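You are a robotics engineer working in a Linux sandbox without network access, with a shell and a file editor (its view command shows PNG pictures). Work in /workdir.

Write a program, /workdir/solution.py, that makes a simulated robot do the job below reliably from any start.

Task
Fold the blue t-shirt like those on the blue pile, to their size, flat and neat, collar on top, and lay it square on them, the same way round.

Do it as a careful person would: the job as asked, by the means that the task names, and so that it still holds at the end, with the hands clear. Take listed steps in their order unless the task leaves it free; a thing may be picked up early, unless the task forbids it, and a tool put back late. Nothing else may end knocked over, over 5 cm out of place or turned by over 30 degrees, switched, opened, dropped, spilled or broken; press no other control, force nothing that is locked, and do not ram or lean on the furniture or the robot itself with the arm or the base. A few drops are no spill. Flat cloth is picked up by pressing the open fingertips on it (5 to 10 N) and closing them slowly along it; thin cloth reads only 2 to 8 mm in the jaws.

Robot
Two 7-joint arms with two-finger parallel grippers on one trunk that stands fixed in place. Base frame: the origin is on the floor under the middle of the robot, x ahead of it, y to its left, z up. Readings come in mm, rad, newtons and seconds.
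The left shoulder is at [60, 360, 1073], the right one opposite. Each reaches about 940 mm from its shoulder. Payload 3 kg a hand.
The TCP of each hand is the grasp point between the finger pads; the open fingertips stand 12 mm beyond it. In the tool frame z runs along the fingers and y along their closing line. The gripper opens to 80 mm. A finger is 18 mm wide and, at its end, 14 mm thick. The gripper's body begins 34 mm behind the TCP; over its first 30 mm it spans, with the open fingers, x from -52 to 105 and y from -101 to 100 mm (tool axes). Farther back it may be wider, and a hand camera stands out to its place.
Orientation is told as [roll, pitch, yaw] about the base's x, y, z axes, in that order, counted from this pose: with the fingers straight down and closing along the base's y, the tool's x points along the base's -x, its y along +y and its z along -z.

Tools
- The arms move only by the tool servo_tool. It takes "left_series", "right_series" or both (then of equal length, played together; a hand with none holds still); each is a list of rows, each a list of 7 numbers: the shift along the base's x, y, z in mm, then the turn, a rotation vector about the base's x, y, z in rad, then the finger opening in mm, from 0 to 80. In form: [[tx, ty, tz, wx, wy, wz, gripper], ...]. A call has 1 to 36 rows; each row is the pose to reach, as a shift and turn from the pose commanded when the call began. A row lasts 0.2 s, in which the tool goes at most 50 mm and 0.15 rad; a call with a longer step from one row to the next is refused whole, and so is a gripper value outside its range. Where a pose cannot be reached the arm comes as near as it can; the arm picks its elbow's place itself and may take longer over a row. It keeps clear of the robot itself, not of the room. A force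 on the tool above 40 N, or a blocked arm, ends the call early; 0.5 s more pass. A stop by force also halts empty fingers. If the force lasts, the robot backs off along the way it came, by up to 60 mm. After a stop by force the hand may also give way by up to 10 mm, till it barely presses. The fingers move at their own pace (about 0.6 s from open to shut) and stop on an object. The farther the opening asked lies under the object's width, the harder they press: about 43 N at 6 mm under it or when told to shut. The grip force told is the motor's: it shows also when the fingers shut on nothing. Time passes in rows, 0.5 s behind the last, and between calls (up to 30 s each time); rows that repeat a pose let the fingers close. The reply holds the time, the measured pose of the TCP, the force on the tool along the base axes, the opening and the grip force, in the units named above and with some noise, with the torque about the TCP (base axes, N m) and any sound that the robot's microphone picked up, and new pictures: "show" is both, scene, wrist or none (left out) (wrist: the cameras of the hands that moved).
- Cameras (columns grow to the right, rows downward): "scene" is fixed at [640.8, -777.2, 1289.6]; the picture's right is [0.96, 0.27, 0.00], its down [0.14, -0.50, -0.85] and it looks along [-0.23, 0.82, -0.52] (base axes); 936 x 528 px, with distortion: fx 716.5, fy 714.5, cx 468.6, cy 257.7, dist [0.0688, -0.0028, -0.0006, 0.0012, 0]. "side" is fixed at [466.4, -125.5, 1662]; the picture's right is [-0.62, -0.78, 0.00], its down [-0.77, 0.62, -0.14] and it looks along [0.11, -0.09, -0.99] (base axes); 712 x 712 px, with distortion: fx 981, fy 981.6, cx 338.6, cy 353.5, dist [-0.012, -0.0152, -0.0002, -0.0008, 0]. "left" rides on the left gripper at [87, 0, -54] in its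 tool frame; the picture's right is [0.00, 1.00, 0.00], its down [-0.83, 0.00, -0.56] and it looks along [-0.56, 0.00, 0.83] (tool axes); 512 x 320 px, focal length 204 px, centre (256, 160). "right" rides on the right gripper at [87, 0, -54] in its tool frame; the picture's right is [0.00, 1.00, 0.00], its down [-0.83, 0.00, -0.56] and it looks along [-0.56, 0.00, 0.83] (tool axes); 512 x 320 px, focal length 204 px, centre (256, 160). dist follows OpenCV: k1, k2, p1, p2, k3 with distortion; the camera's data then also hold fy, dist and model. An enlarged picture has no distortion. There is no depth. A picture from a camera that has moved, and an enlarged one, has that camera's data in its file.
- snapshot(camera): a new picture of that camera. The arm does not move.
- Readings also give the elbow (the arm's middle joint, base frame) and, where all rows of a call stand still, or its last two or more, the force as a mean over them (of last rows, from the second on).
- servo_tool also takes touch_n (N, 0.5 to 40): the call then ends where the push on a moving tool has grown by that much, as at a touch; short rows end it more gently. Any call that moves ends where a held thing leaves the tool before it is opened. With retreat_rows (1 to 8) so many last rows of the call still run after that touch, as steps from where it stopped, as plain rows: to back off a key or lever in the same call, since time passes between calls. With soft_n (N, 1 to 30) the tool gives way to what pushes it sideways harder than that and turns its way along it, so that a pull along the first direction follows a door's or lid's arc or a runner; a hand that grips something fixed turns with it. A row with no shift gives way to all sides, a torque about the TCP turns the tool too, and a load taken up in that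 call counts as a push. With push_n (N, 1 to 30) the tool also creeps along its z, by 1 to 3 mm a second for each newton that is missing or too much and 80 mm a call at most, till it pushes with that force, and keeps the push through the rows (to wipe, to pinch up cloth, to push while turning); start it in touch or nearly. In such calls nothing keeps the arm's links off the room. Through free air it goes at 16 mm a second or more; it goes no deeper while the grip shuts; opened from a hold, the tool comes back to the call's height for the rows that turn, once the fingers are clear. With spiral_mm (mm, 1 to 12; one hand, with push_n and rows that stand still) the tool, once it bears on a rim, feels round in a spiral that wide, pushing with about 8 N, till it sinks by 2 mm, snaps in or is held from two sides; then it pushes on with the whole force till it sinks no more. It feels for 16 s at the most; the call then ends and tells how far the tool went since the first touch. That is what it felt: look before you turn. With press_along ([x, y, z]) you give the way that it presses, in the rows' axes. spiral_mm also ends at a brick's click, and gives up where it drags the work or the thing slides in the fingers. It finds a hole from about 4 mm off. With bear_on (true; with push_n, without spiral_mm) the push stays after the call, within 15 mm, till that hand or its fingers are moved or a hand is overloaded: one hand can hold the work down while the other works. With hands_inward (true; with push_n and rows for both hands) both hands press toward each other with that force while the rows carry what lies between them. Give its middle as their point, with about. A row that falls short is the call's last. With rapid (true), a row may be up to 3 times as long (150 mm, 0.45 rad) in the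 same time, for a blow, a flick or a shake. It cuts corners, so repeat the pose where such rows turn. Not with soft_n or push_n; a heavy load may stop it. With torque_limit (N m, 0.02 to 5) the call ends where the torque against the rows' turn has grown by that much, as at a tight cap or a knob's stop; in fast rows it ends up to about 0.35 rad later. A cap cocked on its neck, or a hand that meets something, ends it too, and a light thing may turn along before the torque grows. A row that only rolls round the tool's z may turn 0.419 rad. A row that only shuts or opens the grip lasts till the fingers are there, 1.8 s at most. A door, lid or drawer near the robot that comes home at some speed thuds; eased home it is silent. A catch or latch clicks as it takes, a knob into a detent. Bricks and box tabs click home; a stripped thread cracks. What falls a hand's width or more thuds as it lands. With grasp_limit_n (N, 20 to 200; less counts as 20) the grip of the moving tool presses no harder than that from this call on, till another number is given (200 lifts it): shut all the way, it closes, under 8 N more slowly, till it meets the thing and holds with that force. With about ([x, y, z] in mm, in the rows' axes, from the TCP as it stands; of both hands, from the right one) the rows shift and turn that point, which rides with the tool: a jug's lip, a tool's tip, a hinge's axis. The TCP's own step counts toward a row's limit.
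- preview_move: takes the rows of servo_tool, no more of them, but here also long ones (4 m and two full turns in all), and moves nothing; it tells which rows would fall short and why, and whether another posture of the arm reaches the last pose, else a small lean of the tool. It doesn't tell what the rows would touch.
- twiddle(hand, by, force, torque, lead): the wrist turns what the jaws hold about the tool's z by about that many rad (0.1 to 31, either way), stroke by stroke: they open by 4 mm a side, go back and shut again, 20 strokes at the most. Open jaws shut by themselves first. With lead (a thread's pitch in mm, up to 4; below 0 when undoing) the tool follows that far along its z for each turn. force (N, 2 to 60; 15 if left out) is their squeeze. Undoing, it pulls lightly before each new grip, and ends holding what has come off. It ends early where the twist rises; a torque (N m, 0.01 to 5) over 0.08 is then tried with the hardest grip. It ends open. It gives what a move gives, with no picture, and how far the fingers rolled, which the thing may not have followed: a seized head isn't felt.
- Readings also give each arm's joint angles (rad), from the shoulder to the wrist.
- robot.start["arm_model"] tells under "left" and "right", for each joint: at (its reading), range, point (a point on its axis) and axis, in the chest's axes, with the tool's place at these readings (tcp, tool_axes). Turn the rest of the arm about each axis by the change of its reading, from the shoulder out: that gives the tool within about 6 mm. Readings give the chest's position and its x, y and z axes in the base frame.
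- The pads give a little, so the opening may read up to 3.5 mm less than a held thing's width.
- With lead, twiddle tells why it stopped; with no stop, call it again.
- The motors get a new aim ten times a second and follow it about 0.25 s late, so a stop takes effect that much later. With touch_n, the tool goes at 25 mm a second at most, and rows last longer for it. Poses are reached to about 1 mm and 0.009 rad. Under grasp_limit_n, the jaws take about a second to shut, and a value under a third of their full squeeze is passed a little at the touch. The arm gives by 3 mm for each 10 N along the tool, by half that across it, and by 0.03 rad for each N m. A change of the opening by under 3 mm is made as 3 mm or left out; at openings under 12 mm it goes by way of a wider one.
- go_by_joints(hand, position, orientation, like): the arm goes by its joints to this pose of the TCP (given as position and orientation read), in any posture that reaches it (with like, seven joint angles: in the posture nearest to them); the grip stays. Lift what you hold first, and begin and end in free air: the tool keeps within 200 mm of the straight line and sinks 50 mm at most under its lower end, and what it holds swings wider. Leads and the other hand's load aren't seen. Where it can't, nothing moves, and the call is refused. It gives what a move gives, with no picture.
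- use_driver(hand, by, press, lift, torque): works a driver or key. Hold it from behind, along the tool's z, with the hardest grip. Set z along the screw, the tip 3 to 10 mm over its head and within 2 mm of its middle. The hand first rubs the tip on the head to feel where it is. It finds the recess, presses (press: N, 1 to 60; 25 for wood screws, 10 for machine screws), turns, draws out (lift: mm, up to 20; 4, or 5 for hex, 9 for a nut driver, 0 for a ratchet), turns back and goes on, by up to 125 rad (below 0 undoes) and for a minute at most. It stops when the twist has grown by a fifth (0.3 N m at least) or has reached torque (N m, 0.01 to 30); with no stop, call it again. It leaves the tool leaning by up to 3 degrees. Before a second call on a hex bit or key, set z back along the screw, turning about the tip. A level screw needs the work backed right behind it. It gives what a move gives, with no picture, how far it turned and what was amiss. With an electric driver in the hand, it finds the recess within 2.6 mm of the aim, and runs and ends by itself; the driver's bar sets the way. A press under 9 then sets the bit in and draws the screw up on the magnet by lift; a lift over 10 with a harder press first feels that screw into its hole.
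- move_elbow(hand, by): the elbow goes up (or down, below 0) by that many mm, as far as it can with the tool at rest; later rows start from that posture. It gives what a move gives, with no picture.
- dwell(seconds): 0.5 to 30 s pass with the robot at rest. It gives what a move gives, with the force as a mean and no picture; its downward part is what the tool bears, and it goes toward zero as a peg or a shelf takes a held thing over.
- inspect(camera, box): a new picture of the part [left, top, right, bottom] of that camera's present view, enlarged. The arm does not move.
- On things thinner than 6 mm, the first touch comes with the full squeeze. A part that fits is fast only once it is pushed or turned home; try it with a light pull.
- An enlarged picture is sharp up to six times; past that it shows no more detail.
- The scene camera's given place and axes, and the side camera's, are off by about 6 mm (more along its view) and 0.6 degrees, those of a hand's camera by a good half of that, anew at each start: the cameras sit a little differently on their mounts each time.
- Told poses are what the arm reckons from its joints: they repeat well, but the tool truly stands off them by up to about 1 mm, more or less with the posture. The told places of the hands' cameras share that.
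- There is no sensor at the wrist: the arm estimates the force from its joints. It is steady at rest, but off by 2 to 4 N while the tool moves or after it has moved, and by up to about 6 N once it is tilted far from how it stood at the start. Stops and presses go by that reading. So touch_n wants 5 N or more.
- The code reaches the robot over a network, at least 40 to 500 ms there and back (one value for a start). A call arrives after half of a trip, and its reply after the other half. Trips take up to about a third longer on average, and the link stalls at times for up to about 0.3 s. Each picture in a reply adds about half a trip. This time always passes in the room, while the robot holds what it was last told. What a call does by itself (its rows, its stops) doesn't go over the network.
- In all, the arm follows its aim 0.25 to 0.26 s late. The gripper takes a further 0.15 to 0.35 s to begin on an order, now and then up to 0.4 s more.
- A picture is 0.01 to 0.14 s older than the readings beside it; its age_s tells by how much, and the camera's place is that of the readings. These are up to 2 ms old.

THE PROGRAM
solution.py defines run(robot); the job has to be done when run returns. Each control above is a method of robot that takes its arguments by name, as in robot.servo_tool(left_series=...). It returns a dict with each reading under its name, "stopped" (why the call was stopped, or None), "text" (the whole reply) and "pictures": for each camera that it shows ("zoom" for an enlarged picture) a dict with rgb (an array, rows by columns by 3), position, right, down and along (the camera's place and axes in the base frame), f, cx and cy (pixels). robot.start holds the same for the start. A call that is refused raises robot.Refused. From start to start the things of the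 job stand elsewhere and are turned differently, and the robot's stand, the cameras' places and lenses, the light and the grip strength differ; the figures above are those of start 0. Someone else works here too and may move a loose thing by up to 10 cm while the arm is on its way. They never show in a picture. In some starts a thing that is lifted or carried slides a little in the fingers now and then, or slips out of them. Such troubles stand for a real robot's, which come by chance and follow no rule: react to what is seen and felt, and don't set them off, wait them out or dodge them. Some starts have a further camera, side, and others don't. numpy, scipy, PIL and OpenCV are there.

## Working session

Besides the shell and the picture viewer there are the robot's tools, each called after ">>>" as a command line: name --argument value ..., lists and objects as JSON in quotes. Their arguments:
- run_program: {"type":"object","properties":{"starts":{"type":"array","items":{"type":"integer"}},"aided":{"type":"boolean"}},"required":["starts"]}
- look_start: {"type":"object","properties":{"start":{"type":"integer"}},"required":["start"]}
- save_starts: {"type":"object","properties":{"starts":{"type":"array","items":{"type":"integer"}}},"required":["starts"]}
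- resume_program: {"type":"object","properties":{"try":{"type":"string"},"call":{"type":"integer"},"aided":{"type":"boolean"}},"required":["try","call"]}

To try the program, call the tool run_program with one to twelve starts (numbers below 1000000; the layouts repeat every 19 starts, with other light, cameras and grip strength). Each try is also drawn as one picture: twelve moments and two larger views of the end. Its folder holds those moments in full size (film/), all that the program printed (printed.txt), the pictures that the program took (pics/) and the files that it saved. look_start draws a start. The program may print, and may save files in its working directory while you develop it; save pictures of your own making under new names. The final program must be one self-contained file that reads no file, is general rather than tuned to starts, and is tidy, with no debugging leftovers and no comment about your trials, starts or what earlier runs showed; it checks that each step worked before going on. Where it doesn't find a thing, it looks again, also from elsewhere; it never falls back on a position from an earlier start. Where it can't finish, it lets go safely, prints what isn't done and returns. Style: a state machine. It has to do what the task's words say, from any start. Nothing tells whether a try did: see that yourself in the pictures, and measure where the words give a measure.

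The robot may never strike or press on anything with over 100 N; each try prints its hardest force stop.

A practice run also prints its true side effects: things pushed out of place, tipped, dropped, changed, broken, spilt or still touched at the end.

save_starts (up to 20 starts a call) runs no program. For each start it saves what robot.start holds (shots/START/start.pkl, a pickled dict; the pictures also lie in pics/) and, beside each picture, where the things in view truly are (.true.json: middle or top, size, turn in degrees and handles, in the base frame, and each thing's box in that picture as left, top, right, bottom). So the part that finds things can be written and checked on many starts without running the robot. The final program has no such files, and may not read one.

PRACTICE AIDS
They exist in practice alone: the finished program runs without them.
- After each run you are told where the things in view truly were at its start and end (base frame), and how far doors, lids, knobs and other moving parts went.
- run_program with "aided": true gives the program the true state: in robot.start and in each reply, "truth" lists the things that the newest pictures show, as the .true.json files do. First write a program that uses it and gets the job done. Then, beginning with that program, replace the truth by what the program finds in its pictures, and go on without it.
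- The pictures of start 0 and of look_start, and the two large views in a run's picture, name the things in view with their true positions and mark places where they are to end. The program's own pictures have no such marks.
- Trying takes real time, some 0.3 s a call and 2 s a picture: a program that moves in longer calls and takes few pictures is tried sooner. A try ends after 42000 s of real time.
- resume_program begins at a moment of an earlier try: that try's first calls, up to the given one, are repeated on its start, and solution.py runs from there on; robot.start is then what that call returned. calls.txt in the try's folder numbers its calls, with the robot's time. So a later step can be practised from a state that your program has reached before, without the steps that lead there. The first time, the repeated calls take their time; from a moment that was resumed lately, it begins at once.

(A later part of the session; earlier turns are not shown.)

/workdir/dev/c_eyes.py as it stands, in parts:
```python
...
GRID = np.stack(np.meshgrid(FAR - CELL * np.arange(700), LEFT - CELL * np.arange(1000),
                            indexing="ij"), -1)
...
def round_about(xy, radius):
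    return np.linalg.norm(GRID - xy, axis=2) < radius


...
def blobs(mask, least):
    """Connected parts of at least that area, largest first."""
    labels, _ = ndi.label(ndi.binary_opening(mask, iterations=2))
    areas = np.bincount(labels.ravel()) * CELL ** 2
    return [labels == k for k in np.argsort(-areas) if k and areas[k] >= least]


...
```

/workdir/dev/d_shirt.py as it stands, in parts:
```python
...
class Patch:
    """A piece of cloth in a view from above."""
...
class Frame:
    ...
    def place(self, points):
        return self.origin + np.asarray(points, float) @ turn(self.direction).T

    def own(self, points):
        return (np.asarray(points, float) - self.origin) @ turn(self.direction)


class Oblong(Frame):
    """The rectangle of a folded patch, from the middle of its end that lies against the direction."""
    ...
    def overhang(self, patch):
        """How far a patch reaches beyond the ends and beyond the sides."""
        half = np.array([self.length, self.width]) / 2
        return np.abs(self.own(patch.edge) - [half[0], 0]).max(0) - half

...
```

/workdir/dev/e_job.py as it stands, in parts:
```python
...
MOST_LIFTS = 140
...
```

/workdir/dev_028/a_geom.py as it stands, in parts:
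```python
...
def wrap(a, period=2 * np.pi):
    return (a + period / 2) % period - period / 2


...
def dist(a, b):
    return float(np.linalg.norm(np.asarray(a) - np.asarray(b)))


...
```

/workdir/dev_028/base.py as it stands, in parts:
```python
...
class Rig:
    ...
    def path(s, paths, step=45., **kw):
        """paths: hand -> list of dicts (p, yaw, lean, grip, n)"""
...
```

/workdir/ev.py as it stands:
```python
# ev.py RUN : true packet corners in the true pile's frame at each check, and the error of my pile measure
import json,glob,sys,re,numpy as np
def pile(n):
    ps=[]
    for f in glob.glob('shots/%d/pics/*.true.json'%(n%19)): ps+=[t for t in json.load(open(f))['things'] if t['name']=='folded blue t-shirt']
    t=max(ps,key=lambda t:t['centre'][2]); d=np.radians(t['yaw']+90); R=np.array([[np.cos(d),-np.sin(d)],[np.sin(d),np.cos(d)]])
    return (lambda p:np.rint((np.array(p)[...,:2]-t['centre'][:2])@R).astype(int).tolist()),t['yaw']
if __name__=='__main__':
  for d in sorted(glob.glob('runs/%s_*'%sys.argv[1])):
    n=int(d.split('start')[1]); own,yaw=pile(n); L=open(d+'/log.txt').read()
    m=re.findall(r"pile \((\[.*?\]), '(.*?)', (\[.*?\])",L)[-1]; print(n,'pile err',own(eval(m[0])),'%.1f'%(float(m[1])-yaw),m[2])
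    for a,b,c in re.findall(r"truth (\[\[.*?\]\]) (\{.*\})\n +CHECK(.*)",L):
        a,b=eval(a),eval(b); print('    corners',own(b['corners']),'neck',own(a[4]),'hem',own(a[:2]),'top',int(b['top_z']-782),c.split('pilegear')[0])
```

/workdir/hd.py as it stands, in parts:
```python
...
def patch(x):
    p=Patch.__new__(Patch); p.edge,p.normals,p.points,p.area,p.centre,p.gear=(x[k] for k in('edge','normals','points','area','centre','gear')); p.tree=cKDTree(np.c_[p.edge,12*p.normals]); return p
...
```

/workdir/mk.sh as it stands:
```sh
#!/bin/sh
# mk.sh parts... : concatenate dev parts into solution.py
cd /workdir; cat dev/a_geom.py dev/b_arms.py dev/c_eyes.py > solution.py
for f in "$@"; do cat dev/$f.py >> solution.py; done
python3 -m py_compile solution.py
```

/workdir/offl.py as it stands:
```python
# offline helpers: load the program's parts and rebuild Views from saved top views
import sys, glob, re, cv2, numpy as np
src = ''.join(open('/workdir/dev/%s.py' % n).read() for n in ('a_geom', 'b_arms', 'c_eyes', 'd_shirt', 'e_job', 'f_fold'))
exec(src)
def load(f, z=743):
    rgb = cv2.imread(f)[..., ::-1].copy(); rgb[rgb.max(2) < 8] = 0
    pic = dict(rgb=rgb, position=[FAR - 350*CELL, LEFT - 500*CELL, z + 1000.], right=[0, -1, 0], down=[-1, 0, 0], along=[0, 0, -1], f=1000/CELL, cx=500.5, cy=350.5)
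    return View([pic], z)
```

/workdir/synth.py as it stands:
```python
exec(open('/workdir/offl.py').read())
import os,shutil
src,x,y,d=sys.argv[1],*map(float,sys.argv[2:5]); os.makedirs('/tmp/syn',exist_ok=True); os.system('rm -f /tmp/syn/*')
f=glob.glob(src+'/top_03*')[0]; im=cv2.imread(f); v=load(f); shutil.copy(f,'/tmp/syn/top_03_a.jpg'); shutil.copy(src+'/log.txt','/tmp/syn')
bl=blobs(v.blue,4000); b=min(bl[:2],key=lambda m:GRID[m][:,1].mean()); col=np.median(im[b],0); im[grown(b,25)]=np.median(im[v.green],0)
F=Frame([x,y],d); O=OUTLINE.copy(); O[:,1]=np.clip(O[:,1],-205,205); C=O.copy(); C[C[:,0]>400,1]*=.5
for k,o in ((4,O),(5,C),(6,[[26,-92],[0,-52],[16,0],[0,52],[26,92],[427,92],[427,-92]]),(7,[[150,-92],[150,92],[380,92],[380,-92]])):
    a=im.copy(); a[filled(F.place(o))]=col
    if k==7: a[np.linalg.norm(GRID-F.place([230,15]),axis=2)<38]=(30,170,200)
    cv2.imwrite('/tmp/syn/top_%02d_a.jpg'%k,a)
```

```bash
cd /workdir; sed -n 271,540p dev/e_job.py; cat dev/x_dev.py dev/y_hooks.py dev/z_exp.py
```

```text
        z = min(self.arms.pose[h][2] for h in HANDS)
        for x, y in ((430, -20), (650, 150), (650, -250)):
            pictures = [self.photograph("right", np.array([x, y - shift, 1340.0]), ())[0] for shift in (0, 220)]
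            rows, columns = cell([[x + 380, y + 150], [x + 50, y - 370]])
            rough = level_of(pictures, GRID[rows[0]:rows[1], columns[0]:columns[1]], np.arange(z - 550, z - 50, 5.0))
            view = View(pictures, rough)
            mats = blobs(ndi.binary_closing(view.green, iterations=3), 60000)
            if not mats:
                continue
            low, high = np.percentile(GRID[mats[0]], [0.2, 99.8], axis=0)
            bare = np.minimum(ndi.distance_transform_edt(mats[0]) * CELL, 90)
            away = np.linalg.norm(GRID - shoulder("right")[:2], axis=2)
            spot = GRID[np.unravel_index(np.argmax(bare - np.abs(away - 600) / 8), bare.shape)]
            self.table = rough
            self.table = self.feel("right", spot, rough + 45, rough - 30)
            if self.table is not None:
                self.edge, self.middle = low[0] - 22, (low + high) / 2 + [0, 130]
                self.worktop = np.all((GRID > low - [150, 0]) & (GRID < high + [80, 330]), axis=2)
                self.clutter = np.zeros_like(self.worktop)
                self.arms.bound = self.edge + WORK_DEPTH
                return self.find_pile
        report("Not done: the table's mat was not found.")
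        return None

    def feel(self, hand, place, highest, lowest):
        """The height of the surface at a place, by touch; None if nothing is met."""
        pose = within_reach(hand, np.array([*place, highest + TOUCH, -SIDE[hand] * 1.7, 0, 0, 20]))
        self.go({hand: pose + [0, 0, 100, 0, 0, 0, 0]})
        self.arms.move({hand: aim_at(pose)})
        self.arms.move({hand: {"z": lowest + TOUCH}, "step": CREEP}, touch_n=6)
        return self.arms.place(hand)[2] - TOUCH if self.arms.now["stopped"] else None

    def pile_pictures(self, near):
        return self.photograph("left", at([max(near[0] - 20, 400), near[1]], self.table + 540))

    def measure_pile(self, pictures, top):
        """The pile's rectangle, from its fold toward its collar; None if nothing like it shows."""
        view = View(pictures, top - 8)
        found = []
        parts = [part for cloth in blobs(view.blue, 20000) for part in lobes(view.with_print(cloth), 70)]
        for cloth in (blob for part in parts for blob in blobs(part & view.blue, 15000)):
            patch = Patch(view, cloth)
            if patch.motif:
                box = cv2.boxPoints(cv2.minAreaRect(patch.points.astype("f4")))
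                long_side = max(box[1] - box[0], box[2] - box[1], key=np.linalg.norm)
                pile = Oblong(patch, angle(long_side * np.sign(long_side @ (patch.centre - patch.motif.origin))))
                if pile.fill > 0.85 and 1.05 < pile.length / pile.width < 1.45:
                    found.append(pile)
        if self.pile:
            found = [pile for pile in found if dist(pile.middle(), self.pile.middle()) < 140]
        return max(found, key=lambda pile: pile.fill, default=None)

    def find_pile(self):
        """Tell the pile from the crumpled shirt by its straight sides, and feel its height."""
        for shift in (300, 100, 500, -100):
            eye = [self.edge + 200, min(self.middle[1] + shift, 350)]
            pile = self.measure_pile(self.pile_pictures(eye), self.table + 40)
            if not pile:
                continue
            pictures = self.pile_pictures(pile.middle())
            top = self.feel("left", pile.middle(), self.table + 85, self.table + 8)
            pile = top and self.measure_pile(pictures, top)
            if pile:
                self.pile, self.pile_top = pile, top
                return self.assess
        report("Not done: the pile of folded shirts was not found.")
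        return None

    def assess(self):
        """With empty hands, see how the shirt lies and choose the next step."""
        laid_hem = sum(self.arms.place(h)[:2] for h in HANDS) / 2 if self.hem_lays and self.holding else None
        self.let_go(self.holding)
        if self.lifts > MOST_LIFTS:
            report("Not done: the shirt could not be spread, folded and laid on the pile.")
            return None
        if not self.look():
            return self.clear_pile
        if self.pile_moved:
            self.lifts += 1
            return self.find_pile
        hem = find_hem(self.shirt, laid_hem)
        state = hem is not None and self.choose_by_hem(hem)
        if not state and self.shirt.area > 60000 and self.spreads < 6:
            state = self.choose_pair()
        return state or self.hang_by_corner

    def choose_by_hem(self, hem):
        """The next step for a shirt whose hem shows, or None."""
        direction = angle(hem[0] - hem[1]) - np.pi / 2
        frame = Frame(hem.mean(0) - SHIRT_LENGTH * heading(direction), direction)
        if not self.shirt.motif and abs(wrap(direction)) < 0.7:
            if self.lies_flat(frame):
                self.folds = 0
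                return self.fold_sides
            if self.hem_lays:
                return self.choose_sleeves(frame)
        if self.hem_lays > 2:
            return None
        depth = 12 + 7 * (self.misses % 3)
        places = [self.shirt.inside_edge(tip - 16 * side * heading(direction + np.pi / 2) + 8 * heading(direction), 0)
                  - depth * heading(direction) for side, tip in zip((1, -1), hem)]
        self.grip = self.plan_pair(*places)
        return self.grip and self.hang_by_hem

    def choose_sleeves(self, frame):
        """Hanging by its sleeves brings the shirt's front and back into line."""
        self.grip = self.plan_pair(*(self.shirt.inside_edge(frame.place(tip), 18 + 7 * (self.misses % 3))
                                     for tip in self.shirt.side_tips(frame, 125)))
        return self.spread if self.grip and self.spreads < 7 else None

    def lies_flat(self, frame):
        """Find the shirt's axis, from its collar; True if the outline is that of an open shirt."""
        fit, neck = find_neck(self.shirt, frame)
        axis = Frame(neck, angle(frame.place([SHIRT_LENGTH, 0]) - neck))
        own = axis.own(self.shirt.edge)
        bands = [own[np.abs(own[:, 0] - along) < 20, 1] for along in (120, 250, 340)]
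        if fit < 0.79 - 0.012 * self.spreads or own[:, 0].max() < 380 or min(map(len, bands)) < 10:
            return False
        self.axis = Frame(neck, axis.direction + (bands[2].max() + bands[2].min()) / 2 / 340)
        return all(np.ptp(band) > 298 and min(band.max(), -band.min()) > 135 for band in bands)

    def corner_places(self):
        """(worth, tip, place to pinch) for the corners of the shirt that lie well on the table."""
        found = []
        for sharpness, tip in self.shirt.corners():
            place = tip + (26 + 14 * (self.misses % 3)) * self.shirt.inward(tip)
            if place[0] > self.edge + 15:
                found.append((sharpness - max(0.0, 40 - self.room[cell(place)]) / 15, tip, place))
        return found

    def choose_pair(self):
        """Choose a corner that hung lowest, a sleeve if possible, and the one farthest from it."""
        corners = self.corner_places()
        lowest = [(worth + tip[0] / 120 - 1.5 * self.shirt.is_plain(tip), tip, place)
                  for worth, tip, place in corners if tip[0] > self.shirt.centre[0] + 40]
        pairs = [(a[0] + b[0] + dist(a[1], b[1]) / 110, a[2], b[2])
                 for a in lowest for b in corners if dist(a[1], b[1]) > 260 and b[1][0] < a[1][0]]
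        for _, a, b in sorted(pairs, key=lambda pair: -pair[0])[:5]:
            self.grip = self.plan_pair(a, b)
            if self.grip:
                return self.spread
        return None

    def best_corner(self, hand, merit):
        """Poses for pinching the corner of most merit that the hand can get at."""
        best = (-np.inf, None)
        for worth, tip, place in self.corner_places():
            if all(dist(tip, self.arms.place(h)[:2]) > 140 for h in self.holding):
                plan = self.plan({hand: (place, yaw_to_face(hand, place - tip))})
                if plan:
                    best = max(best, (worth + merit(tip) - 0.03 * plan[0], plan[1]), key=lambda item: item[0])
        return best[1]

    def hang_by_corner(self):
        """Begin anew from a corner in the right hand."""
        self.ropes = 2 if self.lifts > 3 and self.shirt.area < 50000 else 1
        self.spreads = self.hem_lays = 0
        self.grip = self.best_corner("right", lambda tip: 0.0)
        return self.draw_out

    def draw_out(self):
        """Hang the shirt from the right hand and draw it out on the table like a rope."""
        if not (self.grip and self.pinch(self.grip, 44)):
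            self.lifts += not self.grip
            return self.assess
        self.ropes -= 1
        reaches = [("right", [410, 0], 850), ("left", [410, 0], 790), ("right", [0, 0], 780)]
        spot = self.find_spot(trapezium(-30, 50, 440, 100), reaches, np.linspace(0.5, 1.3, 9), [[-20, 50]])

        def leg(along, height, **options):
            return {"right": {"p": at(spot.place([along, 0]), self.table + height), "yaw": spot.direction,
                              "lean": (0, 0)}, **options}

        if not self.carry({"right": {"z": self.table + 400}}, leg(410, 570), leg(410, 570, rows=2), leg(380, 490),
                          leg(0, 130, step=35)):
            return self.recover
        self.twist["right"] = 0.0
        return self.take_tail

    def take_tail(self):
        """Take the drawn-out shirt by its other end, which is a true corner."""
        if not self.look("left"):
            return self.recover
        held = self.arms.place("right")[:2]
        drawn_out = np.linalg.norm(self.shirt.edge - held, axis=1).max() > 290
        if self.ropes <= (0 if drawn_out else -2):
            self.grip = self.best_corner("left", lambda tip: dist(tip, held) / 150)
            return self.spread
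        self.carry({"right": {"z": self.table + 60}})
        self.let_go(["right"], 60)
        self.grip = self.best_corner("right", lambda tip: dist(tip, held) / 150)
        return self.draw_out

    def spread(self):
        """Stretch the shirt between two of its corners and lay it out toward the robot."""
        if not self.grip:
            return self.recover
        if not self.pinch(self.grip, 44):
            self.let_go(self.grip, 44)
            return self.take_tail if self.holding and self.misses < 3 else self.recover
        self.spreads, self.hem_lays = self.spreads + 1, 0
        spot = self.spread_spot(450, 330)
        over, aim = spot.place([230, 0]), spot.direction + np.pi / 2
        if not self.hang(over, aim, 500, np.clip(self.span(), 240, 440)):
            return self.recover
        self.arms.move(self.pair_leg(over, aim, 470, self.table + 500, step=20), touch_n=6)
        span = self.span() - 20
        depth = 330 if span > 400 else 430
        spot = self.spread_spot(span, depth)
        laid = self.has_cloth(HANDS) and self.lay(spot, spot.direction + np.pi / 2, depth, span, depth + 30)
        return self.assess if laid else self.recover

    def recover(self):
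        """After a slip or a stop, put the shirt down on the free part of the mat."""
        kept = [h for h in ("right", "left") if h in self.holding and self.has_cloth([h])][:1]
        self.let_go(self.holding - set(kept), 60)
        self.lifts += 1
        for hand in kept:
            self.go({})
            spot = self.find_spot(trapezium(0, 130, 300, 130), [(hand, [230, 0], 800)], [0.0], [[0, 0]])
            self.arms.move({hand: {"z": self.table + 560}}, {hand: {"p": at(spot.place([230, 0]), self.table + 560)}},
                           {hand: {"p": at(spot.place([70, 0]), self.table + 110)}})
        return self.assess

    def hem_leg(self, along, height, **options):
        return self.pair_leg(self.spot.place([along, 0]), self.spot.direction + np.pi / 2, HEM_SPAN,
                             self.table + height, **options)

    def hang_by_hem(self):
        """Hang the shirt by its hem, lay its chest down, and see which face is up."""
        if not self.pinch(self.grip, 34):
            return self.assess
        self.hem_lays += 1
        reaches = [(h, [SHIRT_LENGTH - 17, HEM_SPAN / 2 * SIDE[h]], 885) for h in HANDS]
        spot = self.spot = self.find_spot(area_points(OUTLINE), reaches, np.linspace(-0.4, 0.4, 9),
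                                          [[50, 70], [50, -70]], NEAREST + 160)
        leg, first = self.hem_leg, max(-45.0, NEAREST - spot.origin[0])
        if not (self.hang(spot.place([130, 0]), spot.direction + np.pi / 2, 500, HEM_SPAN)
                and self.carry(leg(first, 500), leg(first, 500, rows=3), leg(first + 10, 420, step=30),
                               leg(35, 385, step=30), leg(245, 185, step=30))):
            return self.recover
        chest = round_about(spot.place([125, 0]), 90)
        for hand in HANDS:
            if blobs(View([self.snapshot(hand)], self.table + 8).yellow & chest, 500):
                return self.lay_sideways
        return self.lay_away

    def lay_away(self):
        """Draw the shirt out away from the robot."""
        end = SHIRT_LENGTH - 10
        legs = [self.hem_leg(end - 55, 66, step=30), self.hem_leg(end, 22, step=20)]
        return self.assess if self.carry(*self.above_things(legs)) else self.recover

    def lay_sideways(self):
        """Lay the hem's corners one behind the other, so that the hands can change places."""
        ends = [[0, HEM_SPAN / 2], [0, -HEM_SPAN / 2]]
        reaches = [(h, end, 860) for h in HANDS for end in ends]
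        spot = self.find_spot(trapezium(-60, 170, 300, 160), reaches, [0.1 - np.pi / 2], ends)
        aim = spot.direction + np.pi / 2
        laid = (self.carry(self.hem_leg(190, 470)) and self.hang(spot.place([150, 0]), aim, 470, HEM_SPAN)
                and self.lay(spot, aim, 410, HEM_SPAN, 270))
        return self.assess if laid else self.recover
# ================= development hooks
import time, pickle
T0 = time.time()
def LOG(*a):
    with open('log.txt', 'a') as f: print(*a, file=f)
def I(v): return np.rint(np.asarray(v, float)).astype(int).tolist()
class Spy:
    def __init__(s, robot): s.robot = robot; s.start = robot.start; s.Refused = robot.Refused; s.n = 0; s.t = robot.start['time_s']; s.truth = None; s.k = 0; s.seed = int(robot.start['pictures']['scene']['rgb'].sum()) if robot.start['pictures'].get('scene') else 0
    def __getattr__(s, name):
        f = getattr(s.robot, name)
        def call(**kw):
            r = f(**kw); s.n += 1; s.t = r.get('time_s', s.t)
            for l in r['text'].split('\n'):
                if name in ('move_elbow', 'go_by_joints') and l.startswith('time_s'): LOG('   ' + name, kw['hand'], np.round(r[kw['hand']+'_joint angles'], 1))
                elif name != 'move_elbow' and 'out of reach' in l or (l.startswith('stopped') and 'as was asked' not in l): LOG('   !! #%d' % s.n, l[:210])
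            if 'passed its limit' in r['text'] or 'blocked' in r['text'] or 'would meet' in r['text']:
                LOG('      ', {k: r[k] for k in r if k.split('_', 1)[-1] in ('position', 'orientation', 'contact_force', 'torque', 'joint angles', 'elbow', 'grip_width')}, {k: v for k, v in kw.items() if 'series' not in k})
            for t in r.get('truth') or []:
                if t['name'] == 'blue t-shirt': s.truth = t
            return r
        return call
    def tr(s):
        t = s.truth
        if t: LOG('   truth', I(t['own_corners'] + [t['neck']]) if 'own_corners' in t else '', {k: v for k, v in t.items() if k not in ('name', 'own_corners', 'neck', 'box', 'handles')})
def report(*w): LOG('REPORT', *w)
_J = Job; _V = View; CUR = {}
class View(_V):
    def __init__(s, pictures, z):
        super().__init__(pictures, z)
        if len(pictures) > 2:
            job = CUR['job']; job.robot.k += 1
            cv2.imwrite('top_%02d_%s.jpg' % (job.robot.k, CUR['last']), s.rgb[..., ::-1], [1, 95])
def state_line(job, *a):
    r = job.arms.now
    LOG('[%.0f/%.0f #%d]' % (time.time()-T0, job.robot.t, job.robot.n), *a)
class Job(_J):
    def __init__(s, robot): super().__init__(Spy(robot)); CUR['job'] = s; CUR['last'] = 'start'; CUR['state'] = ''
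    def pinch(s, poses, *a):
        ok = super().pinch(poses, *a); r = s.arms.now; CUR['last'] = CUR['state']
        LOG('   pinch', {h[0]: (I(r[h+'_position']), r[h+'_grip_width'], np.round(p[3:6], 1).tolist(), round(r[h+'_joint angles'][2], 1)) for h, p in poses.items()})
        return ok
    def look(s, *a, **k):
        p = super().look(*a, **k); t = s.robot.truth
        if p: LOG('   look %d area %d gear %s' % (s.robot.k, p.area/1000, p.motif and I(p.motif.origin)), t and (I(t['own_corners']+[t['neck']]) if 'own_corners' in t else '', t.get('lies_open'), t.get('top_z')))
        return p
    def lies_flat(s, frame):
        ok = super().lies_flat(frame); LOG('   flat', ok, 'fit %.2f' % find_neck(s.shirt, frame)[0], s.axis and (I(s.axis.origin), round(s.axis.direction, 2))); return ok
    def as_wide_as_pile(s, o):
        own = o.own(o.patch.edge)
        prof = [(I(own[np.abs(own[:, 0] - a) < 8, 1].max()), I(own[np.abs(own[:, 0] - a) < 8, 1].min())) for a in np.linspace(45, o.length - 20, 7)]
        LOG('   oblong L %.0f W %.0f out %.0f fill %.2f' % (o.length, o.width, o.overhang(o.patch)[1], o.fill), I(o.origin), '%.2f' % o.direction, ' '.join('%d/%d' % p for p in prof), 'gear', o.patch.motif and I(o.own(o.patch.motif.origin)))
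        return super().as_wide_as_pile(o)
    def snapshot(s, hand):
        p = super().snapshot(hand)
        if CUR['state'] == 'lay_on_pile': cv2.imwrite('hang_%d_%s.jpg' % (s.robot.n, hand), p['rgb'][..., ::-1])
        return p
    def check(s):
        n = super().check(); s.robot.tr(); shot('end%d' % s.robot.n); w = CUR.get('stack'); pile = s.pile
        if w: own = pile.own(w.edge); LOG('   CHECK along', I([own[:, 0].min(), own[:, 0].max() - pile.length]), 'across', I([own[:, 1].max() - pile.width / 2, -own[:, 1].min() - pile.width / 2]))
        if PRESS and not n: press(s)
        COUNT['checks'] = COUNT.get('checks', 0) + 1
        return None if STOP and COUNT['checks'] >= CHECKS else n
    def collar_as_on_pile(s, patch, oblong):
        pile, model = s.pile, s.pile.patch.motif
        if patch.motif: LOG('   COLLAR skew %.2f' % wrap(patch.motif.direction - oblong.direction - model.direction + pile.direction), I(oblong.own(patch.motif.place(model.own(pile.place([pile.length, 0])))) - [oblong.length, 0]))
        return super().collar_as_on_pile(patch, oblong)
    def hanging_sides(s, *a):
        r = super().hanging_sides(*a); LOG('   SIDES', I(r)); return r
    def stack(s):
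        CUR['stack'] = super().stack(); return CUR['stack']
    def carry(s, *legs, **k):
        if CUR['state'] not in FILM: return super().carry(*legs, **k)
        ok = True
        for n in range(0, len(legs), 2):
            ok = ok and super().carry(*legs[n:n + 2], **k); shot('%03d_%s' % (s.robot.n, CUR['state']))
        return ok
    def find_spot(s, *a):
        f = super().find_spot(*a); LOG('   spot', I(f.origin), '%.2f' % f.direction); return f
    def measure_pile(s, pics, top):
        p = CUR['whole'] = super().measure_pile(pics, top)
        LOG('   pile', p and (I(p.middle()), '%.1f' % (np.degrees(p.direction)-90), I([p.width, p.length]), '%.2f' % p.fill), 'top %.0f table %.0f edge %.0f' % (top, s.table, s.edge)); return p
    def let_go(s, hands, *a):
        if hands: LOG('   let go', {h[0]: (I(s.arms.place(h)), s.arms.width(h)) for h in hands})
        return super().let_go(hands, *a)
def run(robot):
    job = Job(robot); state = getattr(job, FIRST) if isinstance(FIRST, str) else FIRST(job)
    try:
        while state and time.time()-T0 < TLIMIT:
            CUR['state'] = state.__name__; state_line(job, state.__name__)
            state = state()
            if STOP > 1 and state and state.__name__ in ('assess', 'recover', 'begin_anew') and CUR['state'].startswith(('fold', 'take_p')):
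                job.let_go(job.holding); job.look(); break
        job.let_go(job.holding); job.go({}); job.robot.tr()
    except Exception:
        import traceback; LOG(traceback.format_exc())
PRESS = False; FIRST = 'survey'; TLIMIT = 4200; MOST_LIFTS = 13; TRIAL = {}; COUNT = {}; STOP = False; FILM = (); CHECKS = 1
def P(name, default):
    v = TRIAL.get(name)
    if v is None: return default
    COUNT[name] = COUNT.get(name, -1) + 1
    v = v[(CUR['job'].robot.seed if isinstance(v, list) else COUNT[name]) % len(v)]; COUNT[name] and isinstance(TRIAL[name], list) or LOG('   P', name, v); return v
def shot(name):
    job = CUR['job']; 'Fake' in str(job.robot.robot) or cv2.imwrite('shot_%s.jpg' % name, job.robot.snapshot(camera='scene')['pictures']['scene']['rgb'][..., ::-1])
def press(s):
    pile = s.pile; m = pile.middle()
    s.photograph('left', at([max(m[0] - 20, 400), m[1] - 110], s.table + 400), ZOOMS[:1]); s.photograph('left', at([max(m[0] - 20, 400), m[1] - 10], s.table + 400), ZOOMS[:1])
    for a in (22, 70):
        plan = s.plan({'left': (pile.place([a, 0]), yaw_to_close('left', heading(pile.direction + np.pi / 2)))}, 0.1, s.pile_top)
        if not plan: LOG('   no press plan'); return
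        pose = plan[1]['left']; s.go({'left': np.r_[pose[:2], pose[2] + 110, pose[3:6], 70]})
        s.arms.move({'left': {'z': pose[2] + 45}}); s.arms.move({'left': {'z': pose[2] - 4}, 'step': 2}, touch_n=8); z = s.arms.pose['left'][2]
        s.arms.move({'left': {'z': pose[2] + 110}}); CUR['last'] = 'press'; s.stack(); LOG('   PRESS', a, I(z - TOUCH - s.pile_top)); s.robot.tr()
STOP = 1; TLIMIT = 7500; MOST_LIFTS = 50; CHECKS = 2
TRIAL = {'slant': [25, 12]}
```

```bash
cd /workdir; ./mk.sh d_shirt e_job f_fold x_dev y_hooks z_exp; python3 synth.py runs/021_start66 364 -31 0.03; timeout 550 python3 fake.py /tmp/syn 4 4 5 5 6 7 7 7 7 > /tmp/fake.out 2>&1; tail -5 /tmp/fake.out; grep -n "COLLAR\|oblong\|CHECK\|REPORT\|Traceback" /tmp/fake.out log.txt 2>/dev/null | cut -c1-200 | tail -12; cat jobs.py; ls runs/028_start102
```

```text
   spot [373, -20] 0.00
[21/305 #137] assess
   let go {'r': ([386, -244, 765], 3.0), 'l': ([386, 206, 765], 3.0)}
REPORT Not done: the shirt could not be spread, folded and laid on the pile.

/tmp/fake.out:23:   oblong L 425 W 183 out 1 fill 0.98 [365, -31] 0.03 91/-91 92/-91 92/-92 91/-92 91/-91 91/-91 91/-92 gear None
/tmp/fake.out:29:   oblong L 226 W 181 out 1 fill 1.00 [515, -27] 0.03 91/-91 90/-90 91/-91 90/-90 90/-90 90/-91 91/-90 gear [79, 15]
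/tmp/fake.out:30:   COLLAR skew 1.89 [-172, 159]
/tmp/fake.out:71:REPORT Not done: the shirt could not be spread, folded and laid on the pile.
import sys; sys.path.insert(0,'/workdir')
exec(open('/workdir/offl.py').read())
import pickle
def job_for(d,k):
    L=open(d+'/log.txt').read()
    m=re.findall(r"pile \((\[.*?\]), '(.*?)', (\[.*?\]).*?top (\d+) table (\d+) edge (\d+)",L)[1]
    class R: pass
    r=R(); r.start=pickle.load(open('/workdir/shots/0/start.pkl','rb'))
    j=Job(r); j.table=float(m[4]); j.edge=float(m[5]); j.pile_top=float(m[3])
    p=Oblong.__new__(Oblong); p.width,p.length=eval(m[2]); p.direction=np.radians(float(m[1])+90); p.origin=np.array(eval(m[0]))-p.length/2*heading(p.direction); j.pile=p
    v=load(glob.glob(d+'/top_%02d_*'%k)[0])
    cloth=blobs(v.blue&~grown(filled(p.outline()),25)&(GRID[...,1]<p.middle()[1]+50),4000); j.shirt=Patch(v,cloth[0])
    j.worktop=(GRID[...,0]<j.edge+650); j.clutter=np.zeros_like(j.worktop); j.map_clutter(v,j.shirt.mask); j.view=v
    return j
if __name__=='__main__':
  P=lambda n,d:d
  for s,k in ((95,9),(111,7),(111,10),(98,7),(98,11)):
    j=job_for('runs/028_start%d'%s,k); h=find_hem(j.shirt); print(s,k,'edge',j.edge,h if h is None else (h.round().tolist(), [[int(dist(p,shoulder(a)[:2])) for a in HANDS] for p in h], j.choose_by_hem(h)))
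calls.txt
film
film.png
hang_161_left.jpg
hang_162_right.jpg
log.txt
pics
printed.txt
shot_end169.jpg
solution.py
top_01_start.jpg
top_02_start.jpg
top_03_start.jpg
top_04_draw_out.jpg
top_05_draw_out.jpg
top_06_draw_out.jpg
top_07_spread.jpg
top_08_spread.jpg
top_09_spread.jpg
top_10_hang_by_hem.jpg
top_11_fold_sides.jpg
top_12_fold_sides.jpg
top_13_fold_in_half.jpg
top_14_fold_in_half.jpg
top_15_take_packet.jpg
```

```bash
cd /workdir; cat > ct.py <<'E'
import sys; sys.path.insert(0,'/workdir')
exec(open('/workdir/offl.py').read())
def sk(pile,patch,oblong):
    model=pile.patch.motif
    if not patch.motif: return None
    return round(wrap(patch.motif.direction - oblong.direction - model.direction + pile.direction),2), (oblong.own(patch.motif.place(model.own(pile.place([pile.length, 0])))) - [oblong.length, 0]).round()
for s in (101,102,107,109):
    d='runs/028_start%d'%s; L=open(d+'/log.txt').read()
    m=re.findall(r"pile \((\[.*?\]), '(.*?)', (\[.*?\]).*?top (\d+) table (\d+) edge (\d+)",L)[1]
    mid=np.array(eval(m[0])); dr=np.radians(float(m[1])+90)
    fs=sorted(glob.glob(d+'/top_*fold_in_half*'))[:2]+sorted(glob.glob(d+'/top_*take_packet*'))[:1]
    v=load(fs[0]); pile=Oblong(Patch(v,blobs(v.blue&round_about(mid,165),15000)[0]),dr)
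    v=load(fs[1]); b=[c for c in blobs(v.blue,15000) if dist(GRID[c].mean(0),mid)>150][0]; p=Patch(v,b); o=Oblong(p,0.0)
    print(s,'packet',round(o.length),round(o.width),sk(pile,p,o))
    if len(fs)>2:
        v=load(fs[2]); p=Patch(v,blobs(v.blue&round_about(mid,220),15000)[0]); print('   stack',sk(pile,p,pile),pile.overhang(p).round())
E
python3 ct.py; python3 ev.py 028
```

```text
101 packet 241 181 (np.float64(-0.17), array([  9., -25.]))
   stack (np.float64(-0.22), array([  2., -38.])) [12. 15.]
102 packet 232 189 (np.float64(0.02), array([10.,  7.]))
   stack (np.float64(-0.06), array([ 6., -8.])) [ 9. 15.]
107 packet 220 183 (np.float64(-0.03), array([13., -4.]))
   stack (np.float64(-0.01), array([-2.,  1.])) [ 6. 25.]
109 packet 221 199 (np.float64(-0.05), array([ 10., -12.]))
101 pile err [4, -2] -0.5 [181, 221]
    corners [[-107, 92], [-115, -91], [101, -80], [103, 90]] neck [97, -26] hem [[54, 23], [62, -32]] top 32  along [-11, 2] across [8, 15] gear [-14, -6] 
102 pile err [-4, -1] -0.5 [181, 223]
    corners [[-106, 97], [-117, -87], [91, -96], [98, 95]] neck [100, 0] hem [[61, 14], [61, -35]] top 34  along [-8, 2] across [14, 14] gear [-7, -4] 
104 pile err [3, -3] -0.6 [177, 215]
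107 pile err [-2, -1] -0.7 [179, 218]
    corners [[-92, 96], [-114, -85], [79, -113], [85, 94]] neck [78, 2] hem [[67, 27], [72, -25]] top 48  along [-7, -15] across [6, 25] gear [-16, 2] 
109 pile err [2, -2] -0.6 [178, 215]
110 pile err [-4, 1] -0.4 [177, 213]
111 pile err [3, -1] -0.6 [180, 219]
112 pile err [3, 2] -0.3 [182, 221]
95 pile err [5, 4] -0.1 [180, 218]
96 pile err [-2, -3] 0.2 [181, 222]
98 pile err [0, -2] -0.5 [181, 222]
99 pile err [4, 2] -1.2 [180, 216]
```

```bash
cd /workdir; cat > dev/z_exp.py <<'E'
STOP = 1; TLIMIT = 8500; MOST_LIFTS = 60; CHECKS = 2
TRIAL = {'slant': [25, 15]}
E
./mk.sh d_shirt e_job f_fold x_dev y_hooks z_exp; rm -rf dev_030; cp -r dev dev_030; nproc
```

```text
2
```

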